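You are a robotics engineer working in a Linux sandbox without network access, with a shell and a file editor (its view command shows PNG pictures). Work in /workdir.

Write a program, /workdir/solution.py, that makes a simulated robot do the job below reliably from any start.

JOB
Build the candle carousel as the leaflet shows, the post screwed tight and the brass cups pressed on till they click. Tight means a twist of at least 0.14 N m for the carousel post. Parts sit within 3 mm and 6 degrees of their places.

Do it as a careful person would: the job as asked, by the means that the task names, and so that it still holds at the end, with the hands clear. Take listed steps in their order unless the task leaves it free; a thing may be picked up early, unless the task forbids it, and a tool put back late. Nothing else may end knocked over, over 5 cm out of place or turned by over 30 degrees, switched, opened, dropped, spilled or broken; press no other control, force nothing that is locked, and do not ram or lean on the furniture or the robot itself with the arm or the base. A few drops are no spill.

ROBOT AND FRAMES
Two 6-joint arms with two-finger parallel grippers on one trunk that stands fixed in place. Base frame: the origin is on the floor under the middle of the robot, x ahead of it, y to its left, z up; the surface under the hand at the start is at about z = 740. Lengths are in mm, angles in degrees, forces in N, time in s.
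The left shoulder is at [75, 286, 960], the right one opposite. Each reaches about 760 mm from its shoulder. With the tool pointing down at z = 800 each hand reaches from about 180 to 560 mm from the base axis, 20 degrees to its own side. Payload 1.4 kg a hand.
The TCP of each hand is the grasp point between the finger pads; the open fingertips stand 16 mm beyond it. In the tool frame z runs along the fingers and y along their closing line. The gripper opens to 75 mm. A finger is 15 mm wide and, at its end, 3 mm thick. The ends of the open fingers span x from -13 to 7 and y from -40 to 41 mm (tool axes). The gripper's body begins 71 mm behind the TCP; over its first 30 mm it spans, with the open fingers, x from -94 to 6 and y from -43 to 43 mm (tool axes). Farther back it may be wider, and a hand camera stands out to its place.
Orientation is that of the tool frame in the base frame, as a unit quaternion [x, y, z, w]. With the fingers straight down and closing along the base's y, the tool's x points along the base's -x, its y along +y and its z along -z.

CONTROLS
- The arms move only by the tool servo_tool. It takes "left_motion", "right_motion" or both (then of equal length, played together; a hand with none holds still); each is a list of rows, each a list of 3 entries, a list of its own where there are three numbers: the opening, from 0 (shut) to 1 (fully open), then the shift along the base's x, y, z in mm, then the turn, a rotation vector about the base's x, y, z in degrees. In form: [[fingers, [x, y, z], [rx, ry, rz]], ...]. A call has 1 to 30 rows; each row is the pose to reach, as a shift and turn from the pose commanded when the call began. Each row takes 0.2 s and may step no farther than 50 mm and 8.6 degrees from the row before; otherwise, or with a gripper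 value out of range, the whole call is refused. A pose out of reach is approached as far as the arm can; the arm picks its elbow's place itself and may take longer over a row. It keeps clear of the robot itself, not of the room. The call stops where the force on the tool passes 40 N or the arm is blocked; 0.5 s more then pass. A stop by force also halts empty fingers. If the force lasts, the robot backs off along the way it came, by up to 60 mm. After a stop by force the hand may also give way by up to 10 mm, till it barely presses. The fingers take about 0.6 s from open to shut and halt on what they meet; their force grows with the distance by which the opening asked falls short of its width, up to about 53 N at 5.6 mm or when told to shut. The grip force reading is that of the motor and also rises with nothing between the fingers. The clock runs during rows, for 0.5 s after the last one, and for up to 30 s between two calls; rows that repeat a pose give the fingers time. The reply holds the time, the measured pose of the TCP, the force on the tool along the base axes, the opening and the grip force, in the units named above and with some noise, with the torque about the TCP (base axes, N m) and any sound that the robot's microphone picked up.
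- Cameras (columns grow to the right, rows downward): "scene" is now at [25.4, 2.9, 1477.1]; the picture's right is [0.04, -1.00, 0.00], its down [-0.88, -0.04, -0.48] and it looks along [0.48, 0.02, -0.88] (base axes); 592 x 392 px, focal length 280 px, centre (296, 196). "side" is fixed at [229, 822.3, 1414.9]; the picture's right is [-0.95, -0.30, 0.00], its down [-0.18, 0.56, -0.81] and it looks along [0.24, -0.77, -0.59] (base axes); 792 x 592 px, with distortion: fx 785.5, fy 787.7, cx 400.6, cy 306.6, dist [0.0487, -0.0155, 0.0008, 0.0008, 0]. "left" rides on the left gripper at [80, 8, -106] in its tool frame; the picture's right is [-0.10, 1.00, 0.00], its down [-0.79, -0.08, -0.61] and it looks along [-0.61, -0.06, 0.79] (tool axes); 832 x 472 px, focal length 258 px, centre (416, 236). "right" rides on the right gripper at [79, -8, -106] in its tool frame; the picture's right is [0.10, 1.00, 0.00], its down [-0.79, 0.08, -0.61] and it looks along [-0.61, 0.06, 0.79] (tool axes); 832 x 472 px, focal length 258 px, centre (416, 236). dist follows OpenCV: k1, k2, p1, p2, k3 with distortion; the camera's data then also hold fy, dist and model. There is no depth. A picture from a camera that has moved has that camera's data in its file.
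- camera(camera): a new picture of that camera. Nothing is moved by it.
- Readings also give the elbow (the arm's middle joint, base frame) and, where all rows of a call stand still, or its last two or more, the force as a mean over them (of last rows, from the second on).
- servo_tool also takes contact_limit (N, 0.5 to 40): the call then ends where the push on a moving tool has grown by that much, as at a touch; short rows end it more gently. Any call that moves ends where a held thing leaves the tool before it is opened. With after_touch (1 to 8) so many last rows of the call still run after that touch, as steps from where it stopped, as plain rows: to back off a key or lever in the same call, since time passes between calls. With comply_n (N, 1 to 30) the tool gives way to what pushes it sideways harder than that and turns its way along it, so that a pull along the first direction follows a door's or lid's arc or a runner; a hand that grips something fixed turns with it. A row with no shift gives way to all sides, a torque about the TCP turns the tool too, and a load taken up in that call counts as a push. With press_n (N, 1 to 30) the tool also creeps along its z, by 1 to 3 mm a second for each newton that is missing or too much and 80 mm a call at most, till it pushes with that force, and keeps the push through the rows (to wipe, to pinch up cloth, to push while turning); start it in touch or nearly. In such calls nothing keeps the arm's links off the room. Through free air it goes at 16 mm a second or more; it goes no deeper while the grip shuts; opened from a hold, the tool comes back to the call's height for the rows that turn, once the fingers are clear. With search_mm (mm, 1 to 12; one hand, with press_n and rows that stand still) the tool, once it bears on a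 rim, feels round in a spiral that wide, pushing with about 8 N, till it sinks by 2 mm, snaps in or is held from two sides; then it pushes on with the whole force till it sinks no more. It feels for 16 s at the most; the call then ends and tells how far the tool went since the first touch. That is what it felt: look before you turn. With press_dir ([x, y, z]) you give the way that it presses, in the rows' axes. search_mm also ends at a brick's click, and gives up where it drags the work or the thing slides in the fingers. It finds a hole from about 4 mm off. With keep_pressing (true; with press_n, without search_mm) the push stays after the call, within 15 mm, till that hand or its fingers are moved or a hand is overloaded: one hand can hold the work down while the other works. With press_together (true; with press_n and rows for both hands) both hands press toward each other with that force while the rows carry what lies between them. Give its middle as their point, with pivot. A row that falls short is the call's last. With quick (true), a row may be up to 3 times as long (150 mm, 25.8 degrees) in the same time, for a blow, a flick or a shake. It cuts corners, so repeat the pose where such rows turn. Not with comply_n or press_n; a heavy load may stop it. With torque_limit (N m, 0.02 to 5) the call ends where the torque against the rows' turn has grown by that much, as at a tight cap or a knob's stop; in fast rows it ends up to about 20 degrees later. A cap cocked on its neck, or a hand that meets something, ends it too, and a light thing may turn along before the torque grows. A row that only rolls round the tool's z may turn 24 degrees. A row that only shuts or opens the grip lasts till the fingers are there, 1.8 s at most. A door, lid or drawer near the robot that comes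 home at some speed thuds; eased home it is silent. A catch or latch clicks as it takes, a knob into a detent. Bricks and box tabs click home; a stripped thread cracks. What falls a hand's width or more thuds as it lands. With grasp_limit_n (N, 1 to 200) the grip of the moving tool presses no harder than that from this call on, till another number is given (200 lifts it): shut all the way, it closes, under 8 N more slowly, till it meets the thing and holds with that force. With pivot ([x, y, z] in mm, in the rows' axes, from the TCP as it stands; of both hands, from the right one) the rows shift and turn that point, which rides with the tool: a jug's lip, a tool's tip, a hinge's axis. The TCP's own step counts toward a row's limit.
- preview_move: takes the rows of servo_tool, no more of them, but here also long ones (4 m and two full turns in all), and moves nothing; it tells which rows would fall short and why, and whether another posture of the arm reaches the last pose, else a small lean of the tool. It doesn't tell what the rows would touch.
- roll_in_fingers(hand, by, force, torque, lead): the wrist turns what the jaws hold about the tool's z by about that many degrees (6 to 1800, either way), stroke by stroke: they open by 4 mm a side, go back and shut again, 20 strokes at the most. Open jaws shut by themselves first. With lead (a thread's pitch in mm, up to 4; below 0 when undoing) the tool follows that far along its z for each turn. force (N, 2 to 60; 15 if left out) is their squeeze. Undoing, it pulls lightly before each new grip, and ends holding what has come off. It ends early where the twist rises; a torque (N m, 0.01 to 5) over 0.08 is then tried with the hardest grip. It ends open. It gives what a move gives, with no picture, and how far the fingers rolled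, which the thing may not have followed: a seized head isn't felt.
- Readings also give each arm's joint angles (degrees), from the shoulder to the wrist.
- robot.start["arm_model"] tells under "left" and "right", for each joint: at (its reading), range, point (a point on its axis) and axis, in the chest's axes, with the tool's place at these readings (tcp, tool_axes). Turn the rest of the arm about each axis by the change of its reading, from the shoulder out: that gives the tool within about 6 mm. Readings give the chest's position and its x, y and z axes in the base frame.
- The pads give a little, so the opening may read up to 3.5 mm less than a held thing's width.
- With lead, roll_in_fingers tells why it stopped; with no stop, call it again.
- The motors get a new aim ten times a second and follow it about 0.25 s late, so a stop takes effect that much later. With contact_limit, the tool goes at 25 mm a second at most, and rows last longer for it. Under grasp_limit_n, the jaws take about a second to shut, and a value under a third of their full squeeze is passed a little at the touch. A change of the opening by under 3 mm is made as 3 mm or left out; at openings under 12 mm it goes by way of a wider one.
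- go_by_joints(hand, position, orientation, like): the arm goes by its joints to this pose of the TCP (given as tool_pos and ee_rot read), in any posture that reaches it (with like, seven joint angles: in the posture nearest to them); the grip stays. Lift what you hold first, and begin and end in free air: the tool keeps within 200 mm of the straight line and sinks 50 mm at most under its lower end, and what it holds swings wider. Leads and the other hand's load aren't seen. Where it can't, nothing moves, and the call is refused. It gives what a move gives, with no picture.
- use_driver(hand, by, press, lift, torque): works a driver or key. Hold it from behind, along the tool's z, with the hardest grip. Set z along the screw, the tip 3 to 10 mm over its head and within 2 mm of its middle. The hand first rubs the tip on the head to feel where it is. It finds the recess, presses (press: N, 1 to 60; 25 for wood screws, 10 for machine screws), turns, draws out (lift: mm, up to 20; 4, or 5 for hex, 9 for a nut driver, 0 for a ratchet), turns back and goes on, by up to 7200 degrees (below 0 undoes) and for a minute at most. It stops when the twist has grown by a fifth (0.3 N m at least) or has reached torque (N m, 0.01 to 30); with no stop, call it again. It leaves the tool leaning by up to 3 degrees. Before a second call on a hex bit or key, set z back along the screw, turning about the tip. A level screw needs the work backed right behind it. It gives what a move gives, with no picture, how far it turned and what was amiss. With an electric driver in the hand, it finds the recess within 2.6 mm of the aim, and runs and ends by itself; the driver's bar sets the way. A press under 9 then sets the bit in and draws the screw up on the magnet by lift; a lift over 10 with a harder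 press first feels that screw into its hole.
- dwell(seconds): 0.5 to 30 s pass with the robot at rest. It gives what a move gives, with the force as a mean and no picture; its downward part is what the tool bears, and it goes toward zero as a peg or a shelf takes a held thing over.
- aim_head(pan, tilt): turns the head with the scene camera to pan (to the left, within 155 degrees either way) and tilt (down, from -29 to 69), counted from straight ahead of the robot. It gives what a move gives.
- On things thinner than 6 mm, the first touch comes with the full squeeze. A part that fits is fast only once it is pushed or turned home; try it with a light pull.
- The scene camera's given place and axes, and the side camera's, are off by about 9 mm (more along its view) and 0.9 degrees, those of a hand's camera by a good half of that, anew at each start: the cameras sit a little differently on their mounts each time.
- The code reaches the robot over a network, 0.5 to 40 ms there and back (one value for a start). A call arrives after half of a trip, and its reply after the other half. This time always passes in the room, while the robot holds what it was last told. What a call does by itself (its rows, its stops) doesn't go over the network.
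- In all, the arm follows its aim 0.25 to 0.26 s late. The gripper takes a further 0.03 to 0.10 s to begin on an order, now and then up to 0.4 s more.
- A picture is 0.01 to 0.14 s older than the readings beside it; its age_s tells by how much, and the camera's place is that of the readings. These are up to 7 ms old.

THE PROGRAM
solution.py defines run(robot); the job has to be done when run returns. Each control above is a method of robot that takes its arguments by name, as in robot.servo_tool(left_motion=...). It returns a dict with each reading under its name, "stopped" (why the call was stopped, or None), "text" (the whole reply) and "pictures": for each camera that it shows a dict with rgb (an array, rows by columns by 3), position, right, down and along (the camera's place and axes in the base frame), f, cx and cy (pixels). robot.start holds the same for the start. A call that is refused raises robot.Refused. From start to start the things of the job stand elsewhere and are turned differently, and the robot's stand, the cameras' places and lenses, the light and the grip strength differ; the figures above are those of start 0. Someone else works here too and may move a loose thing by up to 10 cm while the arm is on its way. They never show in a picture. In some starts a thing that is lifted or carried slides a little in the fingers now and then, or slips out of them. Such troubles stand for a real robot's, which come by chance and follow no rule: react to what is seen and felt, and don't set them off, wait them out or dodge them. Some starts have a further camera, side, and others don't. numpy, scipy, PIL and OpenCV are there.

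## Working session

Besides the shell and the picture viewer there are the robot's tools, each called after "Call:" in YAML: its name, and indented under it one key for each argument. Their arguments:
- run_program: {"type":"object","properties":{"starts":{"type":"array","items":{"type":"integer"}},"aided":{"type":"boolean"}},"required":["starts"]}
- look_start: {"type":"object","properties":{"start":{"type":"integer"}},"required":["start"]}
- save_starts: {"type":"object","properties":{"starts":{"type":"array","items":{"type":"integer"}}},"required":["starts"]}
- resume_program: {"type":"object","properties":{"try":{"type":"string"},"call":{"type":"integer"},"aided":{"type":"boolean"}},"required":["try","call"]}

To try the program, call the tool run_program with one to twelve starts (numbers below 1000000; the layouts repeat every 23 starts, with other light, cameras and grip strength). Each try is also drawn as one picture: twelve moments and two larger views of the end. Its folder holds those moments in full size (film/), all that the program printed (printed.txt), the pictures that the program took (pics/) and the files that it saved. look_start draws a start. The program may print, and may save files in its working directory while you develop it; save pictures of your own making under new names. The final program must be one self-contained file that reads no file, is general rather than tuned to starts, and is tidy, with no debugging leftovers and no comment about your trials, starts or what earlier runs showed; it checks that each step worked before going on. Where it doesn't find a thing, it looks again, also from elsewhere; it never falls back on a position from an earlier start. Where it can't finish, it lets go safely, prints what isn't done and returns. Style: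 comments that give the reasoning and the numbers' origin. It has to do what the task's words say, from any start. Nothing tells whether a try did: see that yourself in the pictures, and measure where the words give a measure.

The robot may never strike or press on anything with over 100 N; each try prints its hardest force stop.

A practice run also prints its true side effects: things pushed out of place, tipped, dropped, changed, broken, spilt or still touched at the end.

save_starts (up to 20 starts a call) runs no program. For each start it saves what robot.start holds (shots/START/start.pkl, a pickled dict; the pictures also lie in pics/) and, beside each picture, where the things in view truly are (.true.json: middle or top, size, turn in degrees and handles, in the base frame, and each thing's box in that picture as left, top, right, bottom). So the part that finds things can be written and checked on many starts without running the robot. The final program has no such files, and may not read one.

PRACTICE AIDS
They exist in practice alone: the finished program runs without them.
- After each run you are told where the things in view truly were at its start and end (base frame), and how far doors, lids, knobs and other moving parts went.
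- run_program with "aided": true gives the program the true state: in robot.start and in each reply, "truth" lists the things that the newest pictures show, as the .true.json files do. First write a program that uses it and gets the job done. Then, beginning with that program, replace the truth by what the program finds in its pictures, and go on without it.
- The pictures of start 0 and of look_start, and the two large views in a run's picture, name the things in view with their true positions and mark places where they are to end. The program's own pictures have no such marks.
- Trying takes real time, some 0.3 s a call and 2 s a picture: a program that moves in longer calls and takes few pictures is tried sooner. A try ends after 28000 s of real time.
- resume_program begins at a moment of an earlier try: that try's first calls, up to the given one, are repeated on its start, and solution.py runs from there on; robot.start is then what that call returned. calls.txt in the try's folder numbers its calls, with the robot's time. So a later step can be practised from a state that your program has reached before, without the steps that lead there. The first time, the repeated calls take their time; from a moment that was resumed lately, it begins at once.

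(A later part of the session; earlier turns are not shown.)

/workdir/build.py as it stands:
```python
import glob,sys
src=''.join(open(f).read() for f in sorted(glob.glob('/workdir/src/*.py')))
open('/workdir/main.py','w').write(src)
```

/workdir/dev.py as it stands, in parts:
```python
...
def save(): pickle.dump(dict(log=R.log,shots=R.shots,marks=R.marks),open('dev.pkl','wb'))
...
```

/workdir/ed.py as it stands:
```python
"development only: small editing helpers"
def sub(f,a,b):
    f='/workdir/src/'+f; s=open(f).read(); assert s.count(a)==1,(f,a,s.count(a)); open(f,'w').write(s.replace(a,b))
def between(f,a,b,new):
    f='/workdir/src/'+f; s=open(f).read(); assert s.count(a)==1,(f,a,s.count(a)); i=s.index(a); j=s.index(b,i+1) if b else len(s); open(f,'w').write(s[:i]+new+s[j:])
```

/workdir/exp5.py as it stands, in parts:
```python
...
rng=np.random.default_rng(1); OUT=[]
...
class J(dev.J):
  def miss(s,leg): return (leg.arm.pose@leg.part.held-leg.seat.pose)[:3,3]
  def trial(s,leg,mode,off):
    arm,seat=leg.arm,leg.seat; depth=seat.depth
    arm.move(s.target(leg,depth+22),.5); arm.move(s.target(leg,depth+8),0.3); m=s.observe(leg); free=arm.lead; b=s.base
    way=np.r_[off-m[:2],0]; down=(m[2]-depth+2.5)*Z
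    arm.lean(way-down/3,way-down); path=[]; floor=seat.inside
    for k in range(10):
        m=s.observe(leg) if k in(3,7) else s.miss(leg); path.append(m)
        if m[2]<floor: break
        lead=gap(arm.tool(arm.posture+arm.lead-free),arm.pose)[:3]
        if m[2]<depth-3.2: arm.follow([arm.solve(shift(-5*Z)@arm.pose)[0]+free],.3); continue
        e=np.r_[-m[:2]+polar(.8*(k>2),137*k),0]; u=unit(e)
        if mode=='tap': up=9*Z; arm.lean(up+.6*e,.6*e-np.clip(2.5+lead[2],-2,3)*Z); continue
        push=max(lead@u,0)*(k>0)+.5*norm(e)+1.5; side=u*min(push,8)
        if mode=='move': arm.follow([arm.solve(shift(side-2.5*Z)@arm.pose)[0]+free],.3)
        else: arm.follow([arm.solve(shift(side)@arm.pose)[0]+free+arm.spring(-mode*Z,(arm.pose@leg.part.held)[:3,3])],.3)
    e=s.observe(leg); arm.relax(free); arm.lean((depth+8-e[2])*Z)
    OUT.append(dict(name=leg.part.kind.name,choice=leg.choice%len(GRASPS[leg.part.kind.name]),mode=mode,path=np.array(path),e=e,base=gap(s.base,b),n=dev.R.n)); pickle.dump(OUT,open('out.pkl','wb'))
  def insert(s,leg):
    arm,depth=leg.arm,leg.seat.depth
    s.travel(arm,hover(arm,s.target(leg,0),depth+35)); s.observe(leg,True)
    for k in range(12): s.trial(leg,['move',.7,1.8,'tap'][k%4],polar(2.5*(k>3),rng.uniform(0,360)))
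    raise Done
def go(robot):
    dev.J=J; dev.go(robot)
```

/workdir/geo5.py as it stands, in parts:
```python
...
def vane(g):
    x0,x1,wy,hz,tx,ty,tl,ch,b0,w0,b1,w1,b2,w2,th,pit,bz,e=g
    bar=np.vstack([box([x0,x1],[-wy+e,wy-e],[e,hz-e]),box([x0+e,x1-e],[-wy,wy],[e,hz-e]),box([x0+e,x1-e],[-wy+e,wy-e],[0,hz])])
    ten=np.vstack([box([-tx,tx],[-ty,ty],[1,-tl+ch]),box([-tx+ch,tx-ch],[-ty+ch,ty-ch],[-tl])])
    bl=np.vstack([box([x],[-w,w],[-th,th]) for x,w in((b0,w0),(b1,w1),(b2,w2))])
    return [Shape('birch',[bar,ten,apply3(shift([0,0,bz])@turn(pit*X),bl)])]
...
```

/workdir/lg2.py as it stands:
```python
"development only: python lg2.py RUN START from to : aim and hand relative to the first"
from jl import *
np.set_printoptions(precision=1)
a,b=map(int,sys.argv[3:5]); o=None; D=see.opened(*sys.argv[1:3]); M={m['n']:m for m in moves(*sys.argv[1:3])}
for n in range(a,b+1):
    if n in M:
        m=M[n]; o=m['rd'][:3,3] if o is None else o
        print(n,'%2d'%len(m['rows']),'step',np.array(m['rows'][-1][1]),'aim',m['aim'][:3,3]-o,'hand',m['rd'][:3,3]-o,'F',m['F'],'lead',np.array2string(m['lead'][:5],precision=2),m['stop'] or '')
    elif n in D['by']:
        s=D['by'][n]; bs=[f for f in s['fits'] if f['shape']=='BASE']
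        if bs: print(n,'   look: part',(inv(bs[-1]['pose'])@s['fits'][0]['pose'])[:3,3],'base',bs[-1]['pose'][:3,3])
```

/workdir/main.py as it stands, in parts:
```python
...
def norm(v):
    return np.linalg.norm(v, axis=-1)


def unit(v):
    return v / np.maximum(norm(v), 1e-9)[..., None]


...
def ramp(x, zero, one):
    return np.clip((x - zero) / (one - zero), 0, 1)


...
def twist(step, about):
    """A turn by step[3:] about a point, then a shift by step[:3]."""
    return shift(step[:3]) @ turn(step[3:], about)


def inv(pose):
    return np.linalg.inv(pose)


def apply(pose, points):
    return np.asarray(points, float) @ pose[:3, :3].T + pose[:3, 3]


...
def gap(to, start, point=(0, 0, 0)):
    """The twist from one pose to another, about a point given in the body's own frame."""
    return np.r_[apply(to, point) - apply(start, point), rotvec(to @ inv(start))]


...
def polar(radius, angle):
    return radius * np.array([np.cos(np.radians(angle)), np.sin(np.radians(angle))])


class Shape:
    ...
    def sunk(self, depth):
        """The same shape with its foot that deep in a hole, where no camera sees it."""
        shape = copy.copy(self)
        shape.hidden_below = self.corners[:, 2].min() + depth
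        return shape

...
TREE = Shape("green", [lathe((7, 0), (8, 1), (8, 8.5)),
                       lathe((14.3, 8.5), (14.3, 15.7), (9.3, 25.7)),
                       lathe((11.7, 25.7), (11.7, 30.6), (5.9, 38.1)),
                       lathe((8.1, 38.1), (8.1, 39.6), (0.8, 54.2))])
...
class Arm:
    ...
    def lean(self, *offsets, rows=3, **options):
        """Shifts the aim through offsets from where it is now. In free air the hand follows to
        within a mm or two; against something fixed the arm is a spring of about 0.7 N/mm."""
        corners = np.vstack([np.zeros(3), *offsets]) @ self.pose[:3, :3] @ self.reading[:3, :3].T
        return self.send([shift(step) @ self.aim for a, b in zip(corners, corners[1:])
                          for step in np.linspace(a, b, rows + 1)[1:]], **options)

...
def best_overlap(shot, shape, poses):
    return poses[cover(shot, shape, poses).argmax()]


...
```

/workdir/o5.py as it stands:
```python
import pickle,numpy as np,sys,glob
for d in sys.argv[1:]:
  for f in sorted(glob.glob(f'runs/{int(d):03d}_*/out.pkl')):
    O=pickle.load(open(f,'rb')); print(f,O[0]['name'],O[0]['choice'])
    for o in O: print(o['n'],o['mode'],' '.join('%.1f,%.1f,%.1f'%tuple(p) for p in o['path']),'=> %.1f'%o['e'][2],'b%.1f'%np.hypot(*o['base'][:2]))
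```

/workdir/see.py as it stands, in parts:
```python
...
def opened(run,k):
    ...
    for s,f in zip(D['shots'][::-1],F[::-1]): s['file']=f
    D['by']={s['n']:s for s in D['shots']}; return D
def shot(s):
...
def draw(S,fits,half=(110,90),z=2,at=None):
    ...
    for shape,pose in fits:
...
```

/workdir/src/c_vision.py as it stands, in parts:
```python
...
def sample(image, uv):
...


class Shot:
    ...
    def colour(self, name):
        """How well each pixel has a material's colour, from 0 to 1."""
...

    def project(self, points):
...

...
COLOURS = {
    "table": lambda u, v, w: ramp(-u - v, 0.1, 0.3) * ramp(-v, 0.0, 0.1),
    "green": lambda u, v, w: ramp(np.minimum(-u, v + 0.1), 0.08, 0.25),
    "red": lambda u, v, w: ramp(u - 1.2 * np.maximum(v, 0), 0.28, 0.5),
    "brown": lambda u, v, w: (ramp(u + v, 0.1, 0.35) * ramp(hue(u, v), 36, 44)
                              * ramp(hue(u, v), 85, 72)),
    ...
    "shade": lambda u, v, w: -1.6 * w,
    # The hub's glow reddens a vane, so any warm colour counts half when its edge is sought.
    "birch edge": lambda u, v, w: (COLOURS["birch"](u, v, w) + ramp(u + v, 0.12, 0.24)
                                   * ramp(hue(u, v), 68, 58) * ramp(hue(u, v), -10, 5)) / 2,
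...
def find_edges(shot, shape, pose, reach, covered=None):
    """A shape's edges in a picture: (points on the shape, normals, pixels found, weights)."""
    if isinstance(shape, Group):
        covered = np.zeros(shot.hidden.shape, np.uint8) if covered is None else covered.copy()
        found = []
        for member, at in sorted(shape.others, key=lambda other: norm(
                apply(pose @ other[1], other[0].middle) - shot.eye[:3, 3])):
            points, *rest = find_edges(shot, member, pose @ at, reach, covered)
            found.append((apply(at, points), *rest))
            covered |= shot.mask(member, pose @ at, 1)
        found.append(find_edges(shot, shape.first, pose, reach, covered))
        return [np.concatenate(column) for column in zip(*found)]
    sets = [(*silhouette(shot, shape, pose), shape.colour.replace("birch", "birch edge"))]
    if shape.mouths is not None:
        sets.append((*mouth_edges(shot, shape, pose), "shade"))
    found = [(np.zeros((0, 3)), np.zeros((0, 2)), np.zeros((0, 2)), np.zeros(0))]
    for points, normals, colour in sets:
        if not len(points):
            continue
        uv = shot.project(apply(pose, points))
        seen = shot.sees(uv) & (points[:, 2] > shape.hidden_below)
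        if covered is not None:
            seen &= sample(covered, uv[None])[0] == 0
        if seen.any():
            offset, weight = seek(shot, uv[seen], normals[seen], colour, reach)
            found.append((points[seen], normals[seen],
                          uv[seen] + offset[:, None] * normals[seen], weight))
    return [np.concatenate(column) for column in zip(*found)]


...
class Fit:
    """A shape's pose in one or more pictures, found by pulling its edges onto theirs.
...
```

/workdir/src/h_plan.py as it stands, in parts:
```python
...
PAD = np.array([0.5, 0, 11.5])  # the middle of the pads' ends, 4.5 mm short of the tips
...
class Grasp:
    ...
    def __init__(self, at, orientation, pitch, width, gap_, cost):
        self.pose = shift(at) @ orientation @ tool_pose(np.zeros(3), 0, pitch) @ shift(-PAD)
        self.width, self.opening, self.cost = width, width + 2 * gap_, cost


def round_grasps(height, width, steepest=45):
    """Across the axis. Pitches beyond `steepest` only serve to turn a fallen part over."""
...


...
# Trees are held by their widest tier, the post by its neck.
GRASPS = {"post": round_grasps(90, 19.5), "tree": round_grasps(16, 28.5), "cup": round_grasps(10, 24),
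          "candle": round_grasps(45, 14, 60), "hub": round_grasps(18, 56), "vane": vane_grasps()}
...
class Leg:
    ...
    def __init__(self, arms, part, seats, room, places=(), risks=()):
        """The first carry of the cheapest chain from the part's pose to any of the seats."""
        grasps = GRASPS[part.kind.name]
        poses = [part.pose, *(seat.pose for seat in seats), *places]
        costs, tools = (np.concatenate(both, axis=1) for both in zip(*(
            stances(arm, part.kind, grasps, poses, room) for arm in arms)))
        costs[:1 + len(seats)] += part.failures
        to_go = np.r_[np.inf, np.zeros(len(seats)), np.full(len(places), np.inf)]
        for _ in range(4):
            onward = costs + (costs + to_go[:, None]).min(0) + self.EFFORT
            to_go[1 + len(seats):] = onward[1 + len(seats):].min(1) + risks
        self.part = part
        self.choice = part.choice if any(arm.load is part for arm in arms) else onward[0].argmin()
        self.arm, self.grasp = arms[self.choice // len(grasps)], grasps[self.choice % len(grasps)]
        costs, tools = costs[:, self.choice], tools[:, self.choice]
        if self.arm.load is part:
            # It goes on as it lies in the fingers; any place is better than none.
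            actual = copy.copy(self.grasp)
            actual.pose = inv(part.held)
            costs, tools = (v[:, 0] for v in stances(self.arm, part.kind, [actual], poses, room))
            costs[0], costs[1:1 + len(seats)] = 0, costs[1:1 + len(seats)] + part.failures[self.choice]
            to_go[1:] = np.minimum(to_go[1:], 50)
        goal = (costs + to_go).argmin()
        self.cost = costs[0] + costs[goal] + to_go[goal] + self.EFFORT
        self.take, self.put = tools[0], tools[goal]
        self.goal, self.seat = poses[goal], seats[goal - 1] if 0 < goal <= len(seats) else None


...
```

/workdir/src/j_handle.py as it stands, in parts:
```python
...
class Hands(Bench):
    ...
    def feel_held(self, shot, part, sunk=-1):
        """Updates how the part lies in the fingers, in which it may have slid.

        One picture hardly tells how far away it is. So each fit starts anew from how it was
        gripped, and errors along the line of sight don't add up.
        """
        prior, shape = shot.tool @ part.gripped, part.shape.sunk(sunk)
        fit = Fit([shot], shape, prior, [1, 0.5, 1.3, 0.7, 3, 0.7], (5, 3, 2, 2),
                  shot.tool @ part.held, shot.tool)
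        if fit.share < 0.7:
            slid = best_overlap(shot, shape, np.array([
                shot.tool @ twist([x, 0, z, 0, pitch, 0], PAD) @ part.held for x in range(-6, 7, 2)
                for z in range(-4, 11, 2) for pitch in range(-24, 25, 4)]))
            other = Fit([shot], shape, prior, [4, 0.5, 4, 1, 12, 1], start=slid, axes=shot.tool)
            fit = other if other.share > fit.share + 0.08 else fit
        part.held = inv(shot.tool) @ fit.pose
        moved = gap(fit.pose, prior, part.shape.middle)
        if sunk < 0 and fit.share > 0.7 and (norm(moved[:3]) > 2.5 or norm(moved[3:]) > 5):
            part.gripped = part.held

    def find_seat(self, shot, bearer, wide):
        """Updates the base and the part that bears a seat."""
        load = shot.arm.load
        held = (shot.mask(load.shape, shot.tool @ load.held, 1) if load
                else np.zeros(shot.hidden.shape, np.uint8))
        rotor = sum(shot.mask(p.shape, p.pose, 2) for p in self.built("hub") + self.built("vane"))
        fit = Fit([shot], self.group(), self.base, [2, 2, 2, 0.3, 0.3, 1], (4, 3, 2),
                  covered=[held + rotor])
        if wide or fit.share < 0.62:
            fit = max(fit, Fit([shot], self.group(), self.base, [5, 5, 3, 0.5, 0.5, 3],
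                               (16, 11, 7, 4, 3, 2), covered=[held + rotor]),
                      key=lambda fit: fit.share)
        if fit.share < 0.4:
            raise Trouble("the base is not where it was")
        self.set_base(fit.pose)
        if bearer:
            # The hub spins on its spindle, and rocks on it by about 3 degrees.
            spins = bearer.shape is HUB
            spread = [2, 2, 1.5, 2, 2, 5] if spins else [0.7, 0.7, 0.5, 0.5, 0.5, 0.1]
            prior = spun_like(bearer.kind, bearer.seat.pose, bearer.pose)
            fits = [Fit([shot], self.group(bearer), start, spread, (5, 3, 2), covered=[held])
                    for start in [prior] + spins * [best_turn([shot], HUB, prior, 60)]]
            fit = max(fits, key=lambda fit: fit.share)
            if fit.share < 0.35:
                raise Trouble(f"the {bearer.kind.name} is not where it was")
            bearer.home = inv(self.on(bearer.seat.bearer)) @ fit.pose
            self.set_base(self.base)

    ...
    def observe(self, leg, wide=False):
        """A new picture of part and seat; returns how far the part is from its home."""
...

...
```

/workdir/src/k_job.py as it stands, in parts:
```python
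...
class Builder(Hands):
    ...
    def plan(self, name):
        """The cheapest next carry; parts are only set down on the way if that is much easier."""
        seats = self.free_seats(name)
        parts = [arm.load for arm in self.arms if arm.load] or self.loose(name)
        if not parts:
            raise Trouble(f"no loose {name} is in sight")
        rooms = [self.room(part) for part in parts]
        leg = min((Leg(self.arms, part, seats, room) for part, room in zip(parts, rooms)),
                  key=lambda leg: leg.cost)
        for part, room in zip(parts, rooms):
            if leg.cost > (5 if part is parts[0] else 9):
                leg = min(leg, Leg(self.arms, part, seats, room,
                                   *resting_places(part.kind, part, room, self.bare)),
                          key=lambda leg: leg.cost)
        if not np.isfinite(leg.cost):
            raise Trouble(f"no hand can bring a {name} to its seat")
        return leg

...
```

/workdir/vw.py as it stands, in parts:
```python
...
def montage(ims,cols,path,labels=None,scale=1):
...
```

Call:
resume_program:
  try: "025_start4"
  call: 202

```text
start 4: the program ran to its end; ended at 573 s after 222 calls; force stops 0; side effects: cr tree2 is still touched; picture: runs/030_start4/film.png
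truly, at the start (base frame, mm): carousel base middle [477.0, 55.0, 757.0], turned -89.0 degrees; red taper candle middle [569.0, -169.0, 785.0], turned -99.0 degrees; wax fir tree middle [632.0, -119.0, 768.0], turned -90.0 degrees; red taper candle middle [562.0, -214.0, 785.0], turned -99.0 degrees; wax fir tree middle [352.0, 234.0, 768.0], turned -172.0 degrees; red taper candle middle [554.0, -258.0, 785.0], turned -99.0 degrees; wax fir tree middle [402.0, -311.0, 768.0], turned 13.0 degrees; red taper candle middle [547.0, -302.0, 785.0], turned -99.0 degrees; wax fir tree middle [367.0, -258.0, 768.0], turned -16.0 degrees; rotor hub middle [290.0, -105.0, 755.0], turned -168.0 degrees; rotor vane middle [571.0, 435.0, 750.0], turned 104.0 degrees; rotor vane middle [465.0, 379.0, 750.0], turned -3.0 degrees; rotor vane middle [329.0, 347.0, 750.0], turned 132.0 degrees; rotor vane middle [301.0, 15.0, 750.0], turned -85.0 degrees; rotor vane middle [490.0, 228.0, 764.0], turned -90.0 degrees; rotor vane middle [582.0, 222.0, 750.0], turned -20.0 degrees
truly, at the end (base frame, mm): carousel base middle [476.0, 52.0, 757.0], turned -85.0 degrees; red taper candle middle [569.0, -169.0, 785.0], turned -99.0 degrees; wax fir tree middle [632.0, -119.0, 768.0], turned -90.0 degrees; red taper candle middle [562.0, -214.0, 785.0], turned -99.0 degrees; wax fir tree middle [441.0, 10.0, 783.0], turned 122.0 degrees; red taper candle middle [554.0, -258.0, 785.0], turned -99.0 degrees; wax fir tree middle [436.0, 84.0, 790.0], turned 7.0 degrees; red taper candle middle [547.0, -302.0, 785.0], turned -99.0 degrees; wax fir tree middle [367.0, -258.0, 768.0], turned -16.0 degrees; rotor hub middle [290.0, -105.0, 755.0], turned -168.0 degrees; rotor vane middle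 [571.0, 435.0, 750.0], turned 104.0 degrees; rotor vane middle [465.0, 379.0, 750.0], turned -3.0 degrees; rotor vane middle [329.0, 347.0, 750.0], turned 132.0 degrees; rotor vane middle [301.0, 15.0, 750.0], turned -85.0 degrees; rotor vane middle [490.0, 228.0, 764.0], turned -90.0 degrees; rotor vane middle [582.0, 222.0, 750.0], turned -20.0 degrees
resumed 025_start4 202
~~~~~~~^^^^^^^^^^^^^^^^^^^^^^^^^^^^^
  File "/workdir/dev.py", line 66, in carry
    s.tr+=[leg.part.kind.name,leg.arm.name[0],leg.choice%len(main.GRASPS[leg.part.kind.name]),'%s%.1f %.0fs'%('=' if leg.seat else '>',leg.cost,time.time()-s.t0)]; super().carry(leg)
                                                                                                                                                                    ~~~~~~~~~~~~~^^^^^
  File "/workdir/main.py", line 1803, in carry
    self.install(leg)
    ~~~~~~~~~~~~^^^^^
  File "/workdir/main.py", line 1810, in install
    self.insert(leg)
    ~~~~~~~~~~~^^^^^
  File "/workdir/exp5.py", line 28, in insert
    raise Done
exp5.Done
```

```bash
cd /workdir; python o5.py 30
```

```text
runs/030_start4/out.pkl tree 7
223 move 0.5,-0.9,7.6 -1.3,-0.0,5.6 -0.3,-0.8,2.8 => 1.8 b1.6
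242 0.7 0.5,-0.9,7.7 0.1,-1.5,7.4 -0.5,-1.4,7.4 -7.6,-1.5,7.5 -7.0,-2.3,7.7 -6.4,-2.6,7.9 -6.3,-3.2,8.2 -2.6,-2.9,7.5 -2.3,-3.8,8.2 -2.0,-5.2,8.3 => 8.7 b1.3
261 1.8 1.0,-0.1,7.5 0.3,-0.1,7.0 -0.8,0.5,7.0 -1.8,0.1,5.8 -2.1,0.2,6.4 -2.1,0.0,6.7 -1.9,-0.2,6.5 -1.9,0.1,5.8 -1.9,-0.1,6.5 -1.8,-0.4,6.0 => 5.8 b1.7
280 tap 0.6,-1.0,7.2 0.2,-0.6,7.3 0.2,-1.2,7.4 0.7,-2.2,6.8 1.0,-0.5,7.3 0.3,-0.6,7.1 0.3,-0.2,7.1 -0.8,1.0,6.5 -0.8,0.9,7.2 -0.2,0.5,7.5 => 6.4 b0.3
299 move 0.3,1.6,7.3 0.9,0.9,7.5 0.8,1.0,7.4 0.0,1.1,6.2 -0.1,1.0,5.6 -0.4,1.4,6.2 -0.0,0.9,6.0 -3.6,1.1,6.4 -3.1,0.8,6.8 -1.3,0.5,6.6 => 7.5 b0.5
311 0.7 -3.3,1.5,6.4 -1.6,-0.3,6.7 -1.3,-0.7,6.4 -3.1,1.0,4.7 -3.4,-0.2,0.6 => 0.3 b1.9
330 1.8 0.9,-2.3,9.1 -0.7,-3.3,9.0 -1.3,-4.4,8.9 -2.0,-6.6,8.5 -2.5,-8.7,8.8 -3.5,-10.1,8.2 -4.4,-11.5,8.3 -6.2,-11.0,8.2 -6.5,-11.5,8.9 -7.0,-13.0,8.9 => 8.8 b0.5
349 tap -2.0,1.3,6.3 -1.9,1.0,6.2 -1.8,-0.4,5.6 -1.1,0.4,5.6 -0.0,1.8,6.8 -0.5,1.3,6.8 -0.7,-0.7,6.3 -3.7,-0.4,5.7 -2.3,1.5,6.5 1.7,-1.1,7.2 => 7.0 b0.5
368 move -2.8,-1.3,7.3 -1.8,-2.4,7.8 -0.2,-0.3,7.1 -5.4,0.5,7.0 -4.5,-1.0,7.4 -4.4,-1.2,7.8 -4.3,-1.3,8.1 -4.8,-0.3,8.1 -4.5,-0.8,9.1 -4.5,-0.6,8.8 => 9.1 b2.1
386 0.7 2.1,0.1,6.8 1.2,0.7,7.4 -0.3,-0.4,6.8 -1.2,-0.4,5.0 -1.4,-0.5,5.7 -2.2,-1.1,5.2 -1.2,-1.6,4.5 0.6,-0.5,4.4 0.0,-0.9,3.0 0.4,-0.7,1.6 => 0.7 b0.6
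405 1.8 2.1,-1.9,10.8 1.0,-1.8,10.3 -0.4,-1.7,10.2 -6.1,-2.1,10.6 -6.6,-5.1,10.3 -7.0,-7.4,10.7 -7.7,-10.0,10.4 -6.2,-12.7,8.9 -7.8,-14.3,9.2 -8.1,-14.8,9.5 => 9.4 b0.7
424 tap -3.2,0.4,6.2 -2.4,0.1,6.3 -1.2,-0.5,6.3 -2.1,0.8,5.6 0.8,1.7,7.0 -0.3,0.9,7.1 -0.4,0.3,7.0 -0.4,0.4,6.1 -0.8,0.1,6.4 -0.1,0.3,6.4 => 6.1 b2.3
```

```bash
cd /workdir; python lg2.py 30 4 311 349; python see.py 30 4 | awk '$1>311 && $1<349' | cut -c1-150; python see.py 30 4 $(python see.py 30 4 | awk '$1>311 && $1<345 {print $1}' | head -6) h=120 z=1.7
```

```text
311  3 step [ 0.2 -0.1 14.7] aim [-0.2 -0.6  6.7] hand [ 0.0  0.0  0.0] F [-1.8 -2.2 -0.9] lead [-0.03 -0.67 -0.42  1.26 -0.00] 
312  4 step [  3.2   0.4  16.7] aim [ 3.1 -0.2 23.4] hand [ 1.2 -1.8 18.0] F [ 0.2  0.2 -0.8] lead [-0.10 -0.20 -0.86  0.70 -0.15] 
313  2 step [ -0.1   0.2 -14.0] aim [ 2.9 -0.0  9.4] hand [  3.3   1.6  12.9] F [-0.1  0.2  0.8] lead [-0.16  0.43 -0.19  0.33 -0.27] 
314    look: part [-38.8  40.4  33.2] base [ 474.2   48.5  739.2]
315  6 step [  1.7  -4.3 -13.8] aim [ 4.7 -4.4 -4.3] hand [ 5.0 -2.8  3.4] F [-2.0 -0.2  1.6] lead [-0.20  0.70  0.38 -0.76 -0.44] 
316  2 step [-6.8 -1.8 -4.4] aim [-2.1 -6.1 -8.7] hand [ 3.6 -3.6  3.4] F [ 0.0 -0.9  2.2] lead [ 0.10  1.08  0.36  0.13 -0.73] 
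317  2 step [ 0.4 -0.1  0.1] aim [-1.8 -6.2 -8.6] hand [ 3.1 -4.4  3.3] F [-3.0 -2.2  2.7] lead [ 0.02  1.22  0.03  0.19 -0.93] 
318  2 step [ 0.1 -0.2  0.0] aim [-1.7 -6.3 -8.6] hand [ 2.1 -5.6  2.8] F [-2.9 -1.6  2.4] lead [-0.11  0.98  0.41 -0.56 -1.33] 
319    look: part [-40.8  31.8  23.5] base [ 473.5   49.1  738.8]
320  2 step [-0.2  0.5 -0.6] aim [-1.9 -5.8 -9.2] hand [ 1.8 -7.2  2.9] F [-2.3 -1.0  4.5] lead [ 0.08  1.31 -0.00 -0.68 -1.16] 
321  3 step [-0.2  1.4  0.6] aim [-2.2 -4.4 -8.6] hand [ 1.0 -7.9  2.4] F [-3.9 -3.1  1.8] lead [ 0.01  1.19 -0.11 -0.97 -1.72] 
322  3 step [ 1.0 -0.8 -0.3] aim [-1.2 -5.2 -8.9] hand [ 0.6 -8.7  2.6] F [-4.6 -3.5  2.9] lead [ 0.10  1.02  0.52 -1.91 -1.05] 
323  4 step [-0.7 -0.2  0.4] aim [-1.9 -5.4 -8.5] hand [ 0.0 -7.7  3.1] F [-1.8 -3.7  2.2] lead [-0.08  1.42 -0.43 -0.70 -1.34] 
324    look: part [-45.5  27.8  23.2] base [ 473.3   49.2  738.6]
325  3 step [ 1.1  0.2  0.1] aim [-0.7 -5.2 -8.4] hand [ 0.2 -8.2  3.4] F [-3.1 -3.1  3.6] lead [-0.05  1.63 -0.77 -0.74 -1.09] 
326  4 step [ 0.5  0.1  0.9] aim [-0.2 -5.0 -7.5] hand [ 0.1 -9.1  3.4] F [-4.6 -3.6  2.7] lead [-0.05  1.39 -0.54 -1.22 -1.20] 
327  5 step [-0.7 -0.1  0.1] aim [-0.9 -5.1 -7.3] hand [ 0.2 -7.6  3.6] F [-5.3 -6.1  2.9] lead [-0.13  0.80  0.58 -1.61 -1.31] 
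328    look: part [-46.6  27.4  23.8] base [ 473.7   48.5  738.6]
329  2 step [ 0.6 -4.2  7.7] aim [-0.3 -9.3  0.4] hand [ 0.9 -8.1  4.4] F [ 0.8  3.5  1.6] lead [-0.05  0.80 -0.73  0.62 -0.24] 
330  3 step [ 0.1 -0.0  6.2] aim [-0.2 -9.3  6.5] hand [ 1.5 -9.4  6.6] F [-5.5 -6.6  0.0] lead [ 0.05 -0.21  0.36  0.06 -0.30] 
331 16 step [  3.8   8.6  15.7] aim [ 3.6 -0.7 22.2] hand [ 5.2 -2.6 17.5] F [ 4.1  4.9 -0.9] lead [ 0.30 -0.71  0.35 -0.04  0.16] 
332  2 step [ -0.1   0.2 -14.0] aim [ 3.5 -0.6  8.2] hand [  4.6   0.2  11.7] F [-0.1  0.1  0.9] lead [ 0.08  0.33  0.15 -0.10  0.11] 
333    look: part [-35.8  37.3  32.5] base [ 473.4   49.6  739.2]
334  6 step [ -4.7   2.0 -13.0] aim [-1.3  1.4 -4.7] hand [ 0.4  1.9  0.0] F [-1.7 -2.2  2.8] lead [ 0.19  0.46  0.28 -0.35  0.29] 
335  6 step [ 1.2 -0.8 -0.7] aim [-0.1  0.7 -5.5] hand [ 0.5  1.6 -0.1] F [-2.0 -2.3  2.0] lead [ 0.06  0.56  0.25 -0.51  0.24] 
336  6 step [ 1.1 -0.6 -0.1] aim [ 1.0  0.1 -5.6] hand [ 0.6  0.3 -0.7] F [-0.7  0.9  2.2] lead [ 0.02  0.66 -0.00 -0.53  0.26] 
337  6 step [ 1.1  0.2 -0.6] aim [ 2.1  0.3 -6.2] hand [ 2.1  0.1  0.2] F [-0.5  1.5  3.3] lead [ 0.07  0.77  0.16 -0.82  0.23] 
338    look: part [-39.3  38.7  20.6] base [ 474.5   48.7  739.2]
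339  6 step [ 1.0  0.1  0.3] aim [ 3.1  0.4 -5.9] hand [ 3.2  1.7  0.8] F [-1.7 -0.3  2.5] lead [-0.05  0.74  0.15 -0.51  0.11] 
340  6 step [-0.4 -1.1  1.2] aim [ 2.6 -0.7 -4.7] hand [ 2.7  1.2  0.8] F [-1.3 -0.6  2.2] lead [-0.10  0.50  0.33 -0.48  0.09] 
341  6 step [ 0.7 -1.0 -0.0] aim [ 3.3 -1.8 -4.7] hand [ 2.6 -0.7  0.3] F [-1.3  1.5  3.4] lead [-0.12  0.52  0.25 -0.66  0.10] 
342  6 step [ 0.3  0.9 -0.5] aim [ 3.6 -0.9 -5.2] hand [ 2.3 -1.0  0.2] F [-1.3  0.3  1.9] lead [-0.08  0.74 -0.02 -0.77  0.12] 
343    look: part [-41.9  38.1  20.7] base [ 474.6   48.2  739.1]
344  6 step [ 2.0 -0.2 -0.4] aim [ 5.6 -1.0 -5.7] hand [ 3.8  0.8  0.7] F [-2.2 -1.4  1.7] lead [-0.26  0.85 -0.13 -0.44  0.04] 
345  6 step [ 1.9 -0.8  0.8] aim [ 7.4 -1.8 -4.9] hand [ 7.8 -1.7  1.3] F [-0.7 -0.4  2.9] lead [ 0.03  0.79 -0.08 -0.39  0.07] 
346  6 step [-1.4  0.9  0.7] aim [ 6.0 -0.9 -4.2] hand [ 7.2 -1.1  1.5] F [-1.7 -1.0  2.0] lead [ 0.11  0.60  0.18 -0.50  0.03] 
347    look: part [-33.7  36.3  22.1] base [ 473.7   49.2  739.0]
348  1 step [-0.2 -0.6  1.9] aim [ 5.8 -1.5 -2.2] hand [ 7.3 -0.8  2.0] F [-0.3  1.2  0.0] lead [ 0.14  0.51 -0.02  0.04  0.24] 
349  3 step [ 0.1 -0.0  8.0] aim [ 6.0 -1.5  5.7] hand [ 7.6 -1.6  2.1] F [ 1.6  0.8 -0.2] lead [ 0.19 -0.28 -0.46  1.20  0.19] 
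314 r observe TREE 0.53/86 [-1.1  0.1  0.4  0.3  2.7  0. ] TREE 0.60/84 [-5.7  0.4  0.9  0.8  9.1  0.1] BASE 0.83/365 [ 0.  -0.2  0.3 -0.1 -0.4  0. ]
319 r observe TREE 0.45/82 [-1.3 -0.   0.6  0.2  2.7 -0.1] TREE 0.31/81 [-14.1   2.5   2.8   4.   26.   -1.4] BASE 0.77/345 [-0.7  0.6 -0.4 -0.   0.  
324 r observe TREE 0.53/83 [-2.8  0.7  0.4  0.8  4.1 -0.6] TREE 0.49/85 [-6.   0.8  1.3  1.2  9.1 -1.1] BASE 0.82/339 [-0.2  0.1 -0.2  0.  -0.1  0.1]
328 r observe TREE 0.57/86 [-2.6  0.7  0.5  0.8  4.3 -1. ] TREE 0.57/88 [-4.7  1.5  0.3  1.8  9.9 -2.2] BASE 0.85/316 [ 0.4 -0.7 -0.  -0.  -0.  -0.1]
333 r observe TREE 0.49/85 [-1.9  0.2  0.3  0.4  3.6  0. ] TREE 0.55/86 [-6.8  0.9  0.5  1.3 10.2  0. ] BASE 0.81/376 [-0.3  1.1  0.6  0.   0.   0.1]
338 r observe TREE 0.49/85 [-1.6  0.1  0.3  0.5  3.5  0. ] TREE 0.49/87 [-8.7  1.   0.6  1.7 11.8 -0. ] BASE 0.77/333 [ 1.1 -0.9  0.   0.1  0.3 -0.2]
343 r observe TREE 0.52/86 [-4.3  0.3  0.1  0.6  7.2 -0. ] TREE 0.34/80 [-12.7   1.7   1.    3.   24.8  -0.2] BASE 0.77/331 [ 0.1 -0.5 -0.1 -0.   0.1 
347 r observe TREE 0.43/82 [-1.9  0.1  0.3  0.3  3.7  0. ] TREE 0.47/87 [-7.1  1.   0.5  1.4 10.6 -0. ] BASE 0.76/351 [-0.9  1.  -0.1 -0.  -0.1  0.2]
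```

View /workdir/v/a.png

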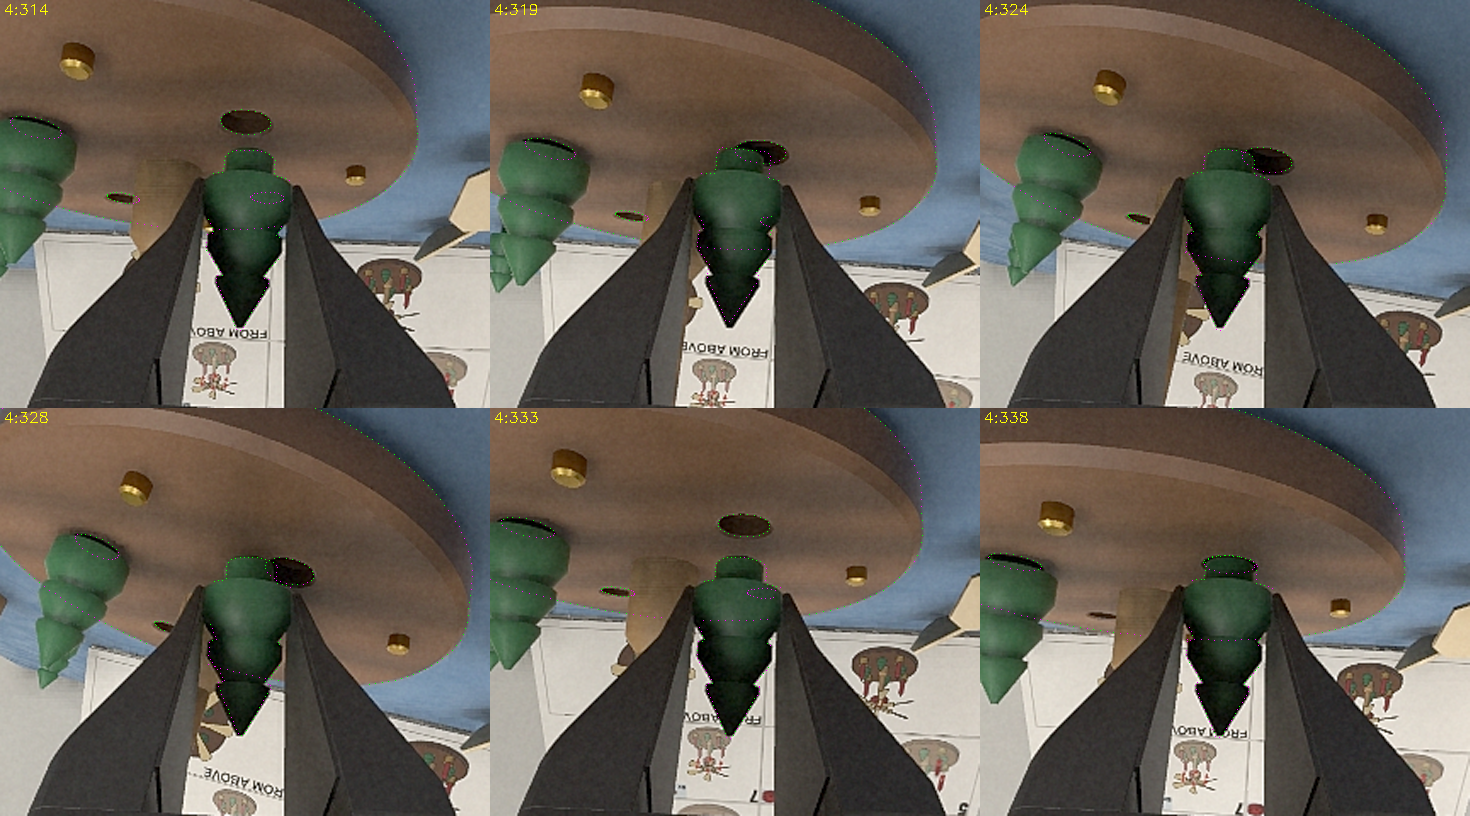

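```bash
cd /workdir; cat > tg.py <<'E'
from off import *
import see,vw
D=see.opened(30,4); ims=[]
for n in (215,314,324,343):
    s=D['by'].get(n) or D['by'][min(D['by'],key=lambda m:abs(m-n) if D['by'][m]['tag'] in('trial','observe') else 999)]; S=see.shot(s); f0=s['fits'][0]
    pts=apply(f0['pose'],[[0,0,z] for z in (4,12,20,28,35,44)]); uv=S.project(pts); print(s['n'],np.int32(sample(S.rgb,uv[None])[0]).tolist(),sample(S.colour('green'),uv[None])[0])
    for prior,spread in ((f0['prior'],[1,.5,1.3,.7,3,.7]),(f0['prior'],[4,.5,4,1,12,1])):
        f=Fit([S],TREE,prior,spread,(5,3,2,2),axes=S.tool); print('  ',round(f.share,2),gap(inv(S.tool)@f.pose,inv(S.tool)@prior,[0,0,16]),apply(inv(S.tool)@f.pose,[0,0,16]),np.round(f.doubt,1))
    ims.append(see.draw(S,[(TREE,f.pose)],(45,65),5,pts[3]))
vw.montage(ims,4,'v/a.png',[1,2,3,4])
E
python tg.py; python - <<'E'
from ed import *
sub('c_vision.py','''    # The hub's glow reddens a vane, so any warm colour counts half when its edge is sought.
''','''    # When edges are sought, some other colours count half: a tree is nearly black in the hand's
    # shadow, and the hub's glow reddens a vane.
    "green edge": lambda u, v, w: np.maximum(COLOURS["green"](u, v, w), ramp(w, -1.0, -1.7) / 2),
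''')
sub('c_vision.py','''shape.colour.replace("birch", "birch edge"))]''','''edge if edge in COLOURS else shape.colour)]''')
sub('c_vision.py','''    sets = [(*silhouette''','''    edge = shape.colour + " edge"
    sets = [(*silhouette''')
E
python build.py; python tg.py
```

```text
214 [[42, 77, 46], [43, 69, 45], [48, 65, 49], [42, 59, 42], [19, 31, 20], [12, 18, 11]] [1. 1. 1. 1. 1. 1.]
   0.6 [-0.4 -0.1 -0.2  0.1  0.9 -0.1] [-0.6 -0.1 10.9] [0.6 0.1 0.2 0.3 2.  0.7]
   0.64 [ 2.4 -0.  -2.6  0.1  9.5 -0.2] [ 2.2 -0.   8.5] [0.6 0.1 0.2 0.4 1.3 1. ]
314 [[37, 65, 42], [46, 77, 51], [53, 74, 56], [38, 57, 42], [14, 25, 14], [11, 18, 9]] [1. 1. 1. 1. 1. 1.]
   0.51 [ 0.2 -0.1 -0.6  0.   3.3 -0. ] [-0.1 -0.1 10.5] [0.6 0.1 0.2 0.4 1.6 0.7]
   0.6 [ 2.1 -0.2 -2.5  0.2  9.1 -0.2] [ 1.8 -0.2  8.6] [0.6 0.1 0.2 0.4 1.3 1. ]
324 [[28, 52, 30], [44, 73, 46], [51, 73, 54], [39, 60, 41], [11, 17, 7], [8, 17, 10]] [1. 1. 1. 1. 1. 1.]
   0.49 [ 1.1  0.1 -1.1 -0.1  4.   0. ] [ 0.8  0.1 10. ] [0.7 0.1 0.3 0.4 1.7 0.7]
   0.52 [ 2.3 -0.2 -2.7  0.2  9.3 -0.3] [ 2.  -0.2  8.4] [0.6 0.1 0.3 0.5 1.5 1. ]
343 [[0, 11, 0], [40, 66, 40], [49, 69, 50], [34, 51, 35], [10, 14, 6], [9, 17, 8]] [1.  1.  1.  1.  0.9 1. ]
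   0.51 [ 1.6 -0.2 -1.7  0.1  7.2 -0.1] [ 1.4 -0.2  9.4] [0.7 0.1 0.2 0.4 1.3 0.7]
   0.51 [ 2.  -0.2 -2.3  0.2  9.5 -0.2] [ 1.8 -0.2  8.8] [0.8 0.1 0.3 0.4 1.3 1. ]
214 [[42, 77, 46], [43, 69, 45], [48, 65, 49], [42, 59, 42], [19, 31, 20], [12, 18, 11]] [1. 1. 1. 1. 1. 1.]
   0.83 [-0.2 -0.1 -0.4  0.2  1.6 -0.1] [-0.4 -0.1 10.7] [0.5 0.1 0.2 0.3 1.8 0.7]
   0.84 [ 2.6 -0.  -2.9  0.1  9.4 -0.1] [ 2.3 -0.   8.2] [0.5 0.1 0.2 0.4 1.3 1. ]
314 [[37, 65, 42], [46, 77, 51], [53, 74, 56], [38, 57, 42], [14, 25, 14], [11, 18, 9]] [1. 1. 1. 1. 1. 1.]
   0.86 [ 0.5 -0.1 -1.1 -0.   4.1  0. ] [ 0.3 -0.1 10. ] [0.5 0.1 0.2 0.3 1.5 0.7]
   0.85 [ 2.2 -0.1 -2.7  0.1  8.8 -0.1] [ 1.9 -0.1  8.4] [0.5 0.1 0.2 0.4 1.4 1. ]
324 [[28, 52, 30], [44, 73, 46], [51, 73, 54], [39, 60, 41], [11, 17, 7], [8, 17, 10]] [1. 1. 1. 1. 1. 1.]
   0.8 [ 1.7 -0.1 -2.  -0.1  4.5  0. ] [ 1.4 -0.1  9.1] [0.5 0.1 0.2 0.4 1.5 0.7]
   0.86 [ 2.6 -0.  -3.1  0.   9.7  0. ] [ 2.3 -0.   8. ] [0.5 0.1 0.2 0.5 1.5 1. ]
343 [[0, 11, 0], [40, 66, 40], [49, 69, 50], [34, 51, 35], [10, 14, 6], [9, 17, 8]] [1.  1.  1.  1.  0.9 1. ]
   0.85 [-0.7 -0.1 -0.1 -0.  -0.8 -0. ] [-1.  -0.1 11. ] [0.5 0.1 0.2 0.3 1.8 0.7]
   0.82 [ 2.1 -0.2 -2.5  0.3  8.6 -0.2] [ 1.8 -0.2  8.5] [0.6 0.1 0.1 0.3 1.4 1. ]
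```

View /workdir/v/a.png

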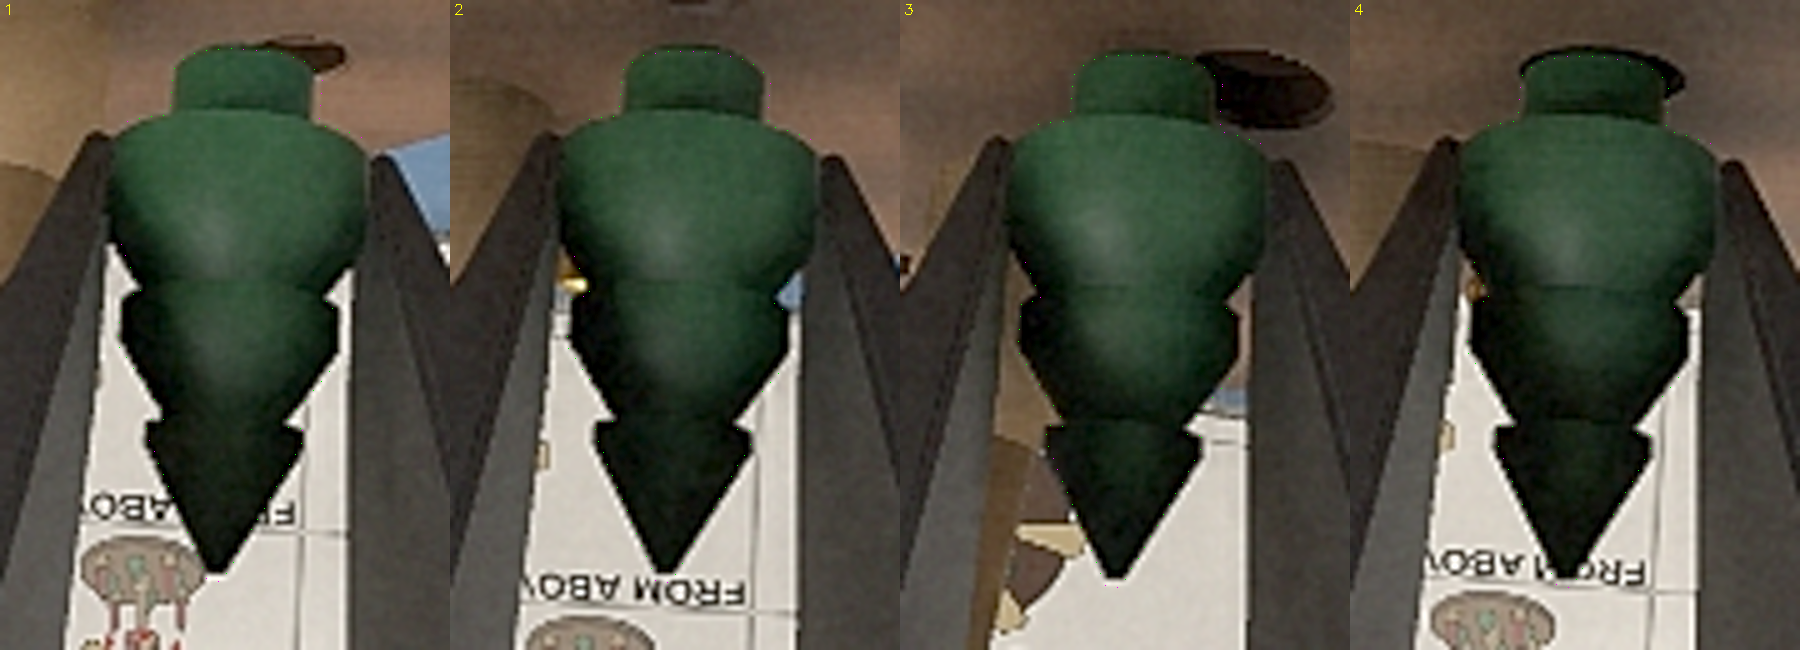

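```bash
cd /workdir; python - <<'E'
from ed import *
between('j_handle.py','        prior, shape = shot.tool @ part.gripped','    def find_seat','''        prior, shape = shot.tool @ part.gripped, part.shape.sunk(sunk)
        fit = Fit([shot], shape, prior, [0.8, 0.5, 1, 0.7, 1.2, 0.7], (5, 3, 2, 2),
                  shot.tool @ part.held, shot.tool)
        if fit.share < 0.7:
            slid = best_overlap(shot, shape, np.array([
                shot.tool @ twist([x, 0, z, 0, pitch, 0], PAD) @ part.held for x in range(-6, 7, 2)
                for z in range(-4, 11, 2) for pitch in range(-24, 25, 4)]))
            other = max((Fit([shot], shape, prior, [3, 0.5, 4, 1, 6, 1], start=start, axes=shot.tool)
                         for start in (slid, fit.pose)), key=lambda fit: fit.share)
            if other.share > fit.share + 0.12:
                fit, part.gripped = other, inv(shot.tool) @ other.pose
        part.held = inv(shot.tool) @ fit.pose

''')
sub('h_plan.py','round_grasps(16, 28.5)','round_grasps(14, 28.5)')
sub('h_plan.py','''        self.width, self.opening, self.cost = width, width + 2 * gap_, cost
''','''        self.width, self.opening, self.cost = width, width + 2 * gap_, cost
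        # Beyond a pitch of 20 the camera sees a seat too flatly to tell how far away it is.
        self.awkward = max(pitch - 20, 0) / 7
''')
sub('h_plan.py','''        costs[:1 + len(seats)] += part.failures
''','''        costs[:1 + len(seats)] += part.failures
        costs[1:1 + len(seats)] += [grasp.awkward for grasp in grasps] * len(arms)
''')
sub('k_job.py','leg.cost > (5 if','leg.cost > (4.5 if')
E
python build.py
python - <<'E'
s=open('/workdir/exp5.py').read()
a=s.index("    way=np.r_"); b=s.index("    e=s.observe(leg); arm.relax")
s=s[:a]+'''    way=np.r_[off-m[:2],0]; down=(m[2]-depth+2.5)*Z; lag=gap(arm.aim,arm.reading)[:3]
    arm.lean(way-down/3,way-down); path=[]; floor=seat.inside
    for k in range(8):
        m=s.observe(leg) if k in(2,5) else s.miss(leg); path.append(m)
        if m[2]<floor: break
        lead=gap(arm.aim,arm.reading)[:3]-lag
        if m[2]<depth-3.2: arm.lean(-5*Z-lead*[.5,.5,1]); continue
        e=np.r_[-m[:2]+polar(.8*(k>2),137*k),0]; u=unit(e)
        if mode=='tap': up=12*Z; arm.lean(up+.6*e,.6*e-np.clip(2.5+lead[2],-2,3)*Z); continue
        push=max(lead@u,0)*(k>0)+.5*norm(e)+1.5; arm.lean(u*min(push,8)-mode*Z-lead)
'''+s[b:]
s=s.replace("for k in range(12): s.trial(leg,['move',.7,1.8,'tap'][k%4],polar(2.5*(k>3),rng.uniform(0,360)))","for k in range(15): s.trial(leg,[1.,3.,'tap'][k%3],polar(2.5*(k>5),rng.uniform(0,360)))").replace("arm.lean((depth+8-e[2])*Z)","arm.lean((depth+12-e[2])*Z)").replace("raise Done","dev.save(); raise SystemExit").replace("dev.J=J; dev.go(robot)","dev.J=J\n    try: dev.go(robot)\n    except SystemExit: pass")
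open('/workdir/exp5.py','w').write(s)
E
python -c "import exp5"
```

```text
(no output)
```

Call:
resume_program:
  try: "025_start4"
  call: 202

```text
start 4: the program ran to its end; ended at 617 s after 266 calls; force stops 0; side effects: cr tree2 is still touched; picture: runs/031_start4/film.png
truly, at the start (base frame, mm): carousel base middle [477.0, 55.0, 757.0], turned -89.0 degrees; red taper candle middle [569.0, -169.0, 785.0], turned -99.0 degrees; wax fir tree middle [632.0, -119.0, 768.0], turned -90.0 degrees; red taper candle middle [562.0, -214.0, 785.0], turned -99.0 degrees; wax fir tree middle [352.0, 234.0, 768.0], turned -172.0 degrees; red taper candle middle [554.0, -258.0, 785.0], turned -99.0 degrees; wax fir tree middle [402.0, -311.0, 768.0], turned 13.0 degrees; red taper candle middle [547.0, -302.0, 785.0], turned -99.0 degrees; wax fir tree middle [367.0, -258.0, 768.0], turned -16.0 degrees; rotor hub middle [290.0, -105.0, 755.0], turned -168.0 degrees; rotor vane middle [571.0, 435.0, 750.0], turned 104.0 degrees; rotor vane middle [465.0, 379.0, 750.0], turned -3.0 degrees; rotor vane middle [329.0, 347.0, 750.0], turned 132.0 degrees; rotor vane middle [301.0, 15.0, 750.0], turned -85.0 degrees; rotor vane middle [490.0, 228.0, 764.0], turned -90.0 degrees; rotor vane middle [582.0, 222.0, 750.0], turned -20.0 degrees
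truly, at the end (base frame, mm): carousel base middle [475.0, 52.0, 757.0], turned -85.0 degrees; red taper candle middle [569.0, -169.0, 785.0], turned -99.0 degrees; wax fir tree middle [632.0, -119.0, 768.0], turned -90.0 degrees; red taper candle middle [562.0, -214.0, 785.0], turned -99.0 degrees; wax fir tree middle [440.0, 11.0, 783.0], turned 121.0 degrees; red taper candle middle [554.0, -258.0, 785.0], turned -99.0 degrees; wax fir tree middle [515.0, 16.0, 789.0], turned -113.0 degrees; red taper candle middle [547.0, -302.0, 785.0], turned -99.0 degrees; wax fir tree middle [367.0, -258.0, 768.0], turned -16.0 degrees; rotor hub middle [290.0, -105.0, 755.0], turned -168.0 degrees; rotor vane middle [571.0, 435.0, 750.0], turned 104.0 degrees; rotor vane middle [465.0, 379.0, 750.0], turned -3.0 degrees; rotor vane middle [329.0, 347.0, 750.0], turned 132.0 degrees; rotor vane middle [301.0, 15.0, 750.0], turned -85.0 degrees; rotor vane middle [490.0, 228.0, 764.0], turned -90.0 degrees; rotor vane middle [582.0, 222.0, 750.0], turned -20.0 degrees
resumed 025_start4 202
```

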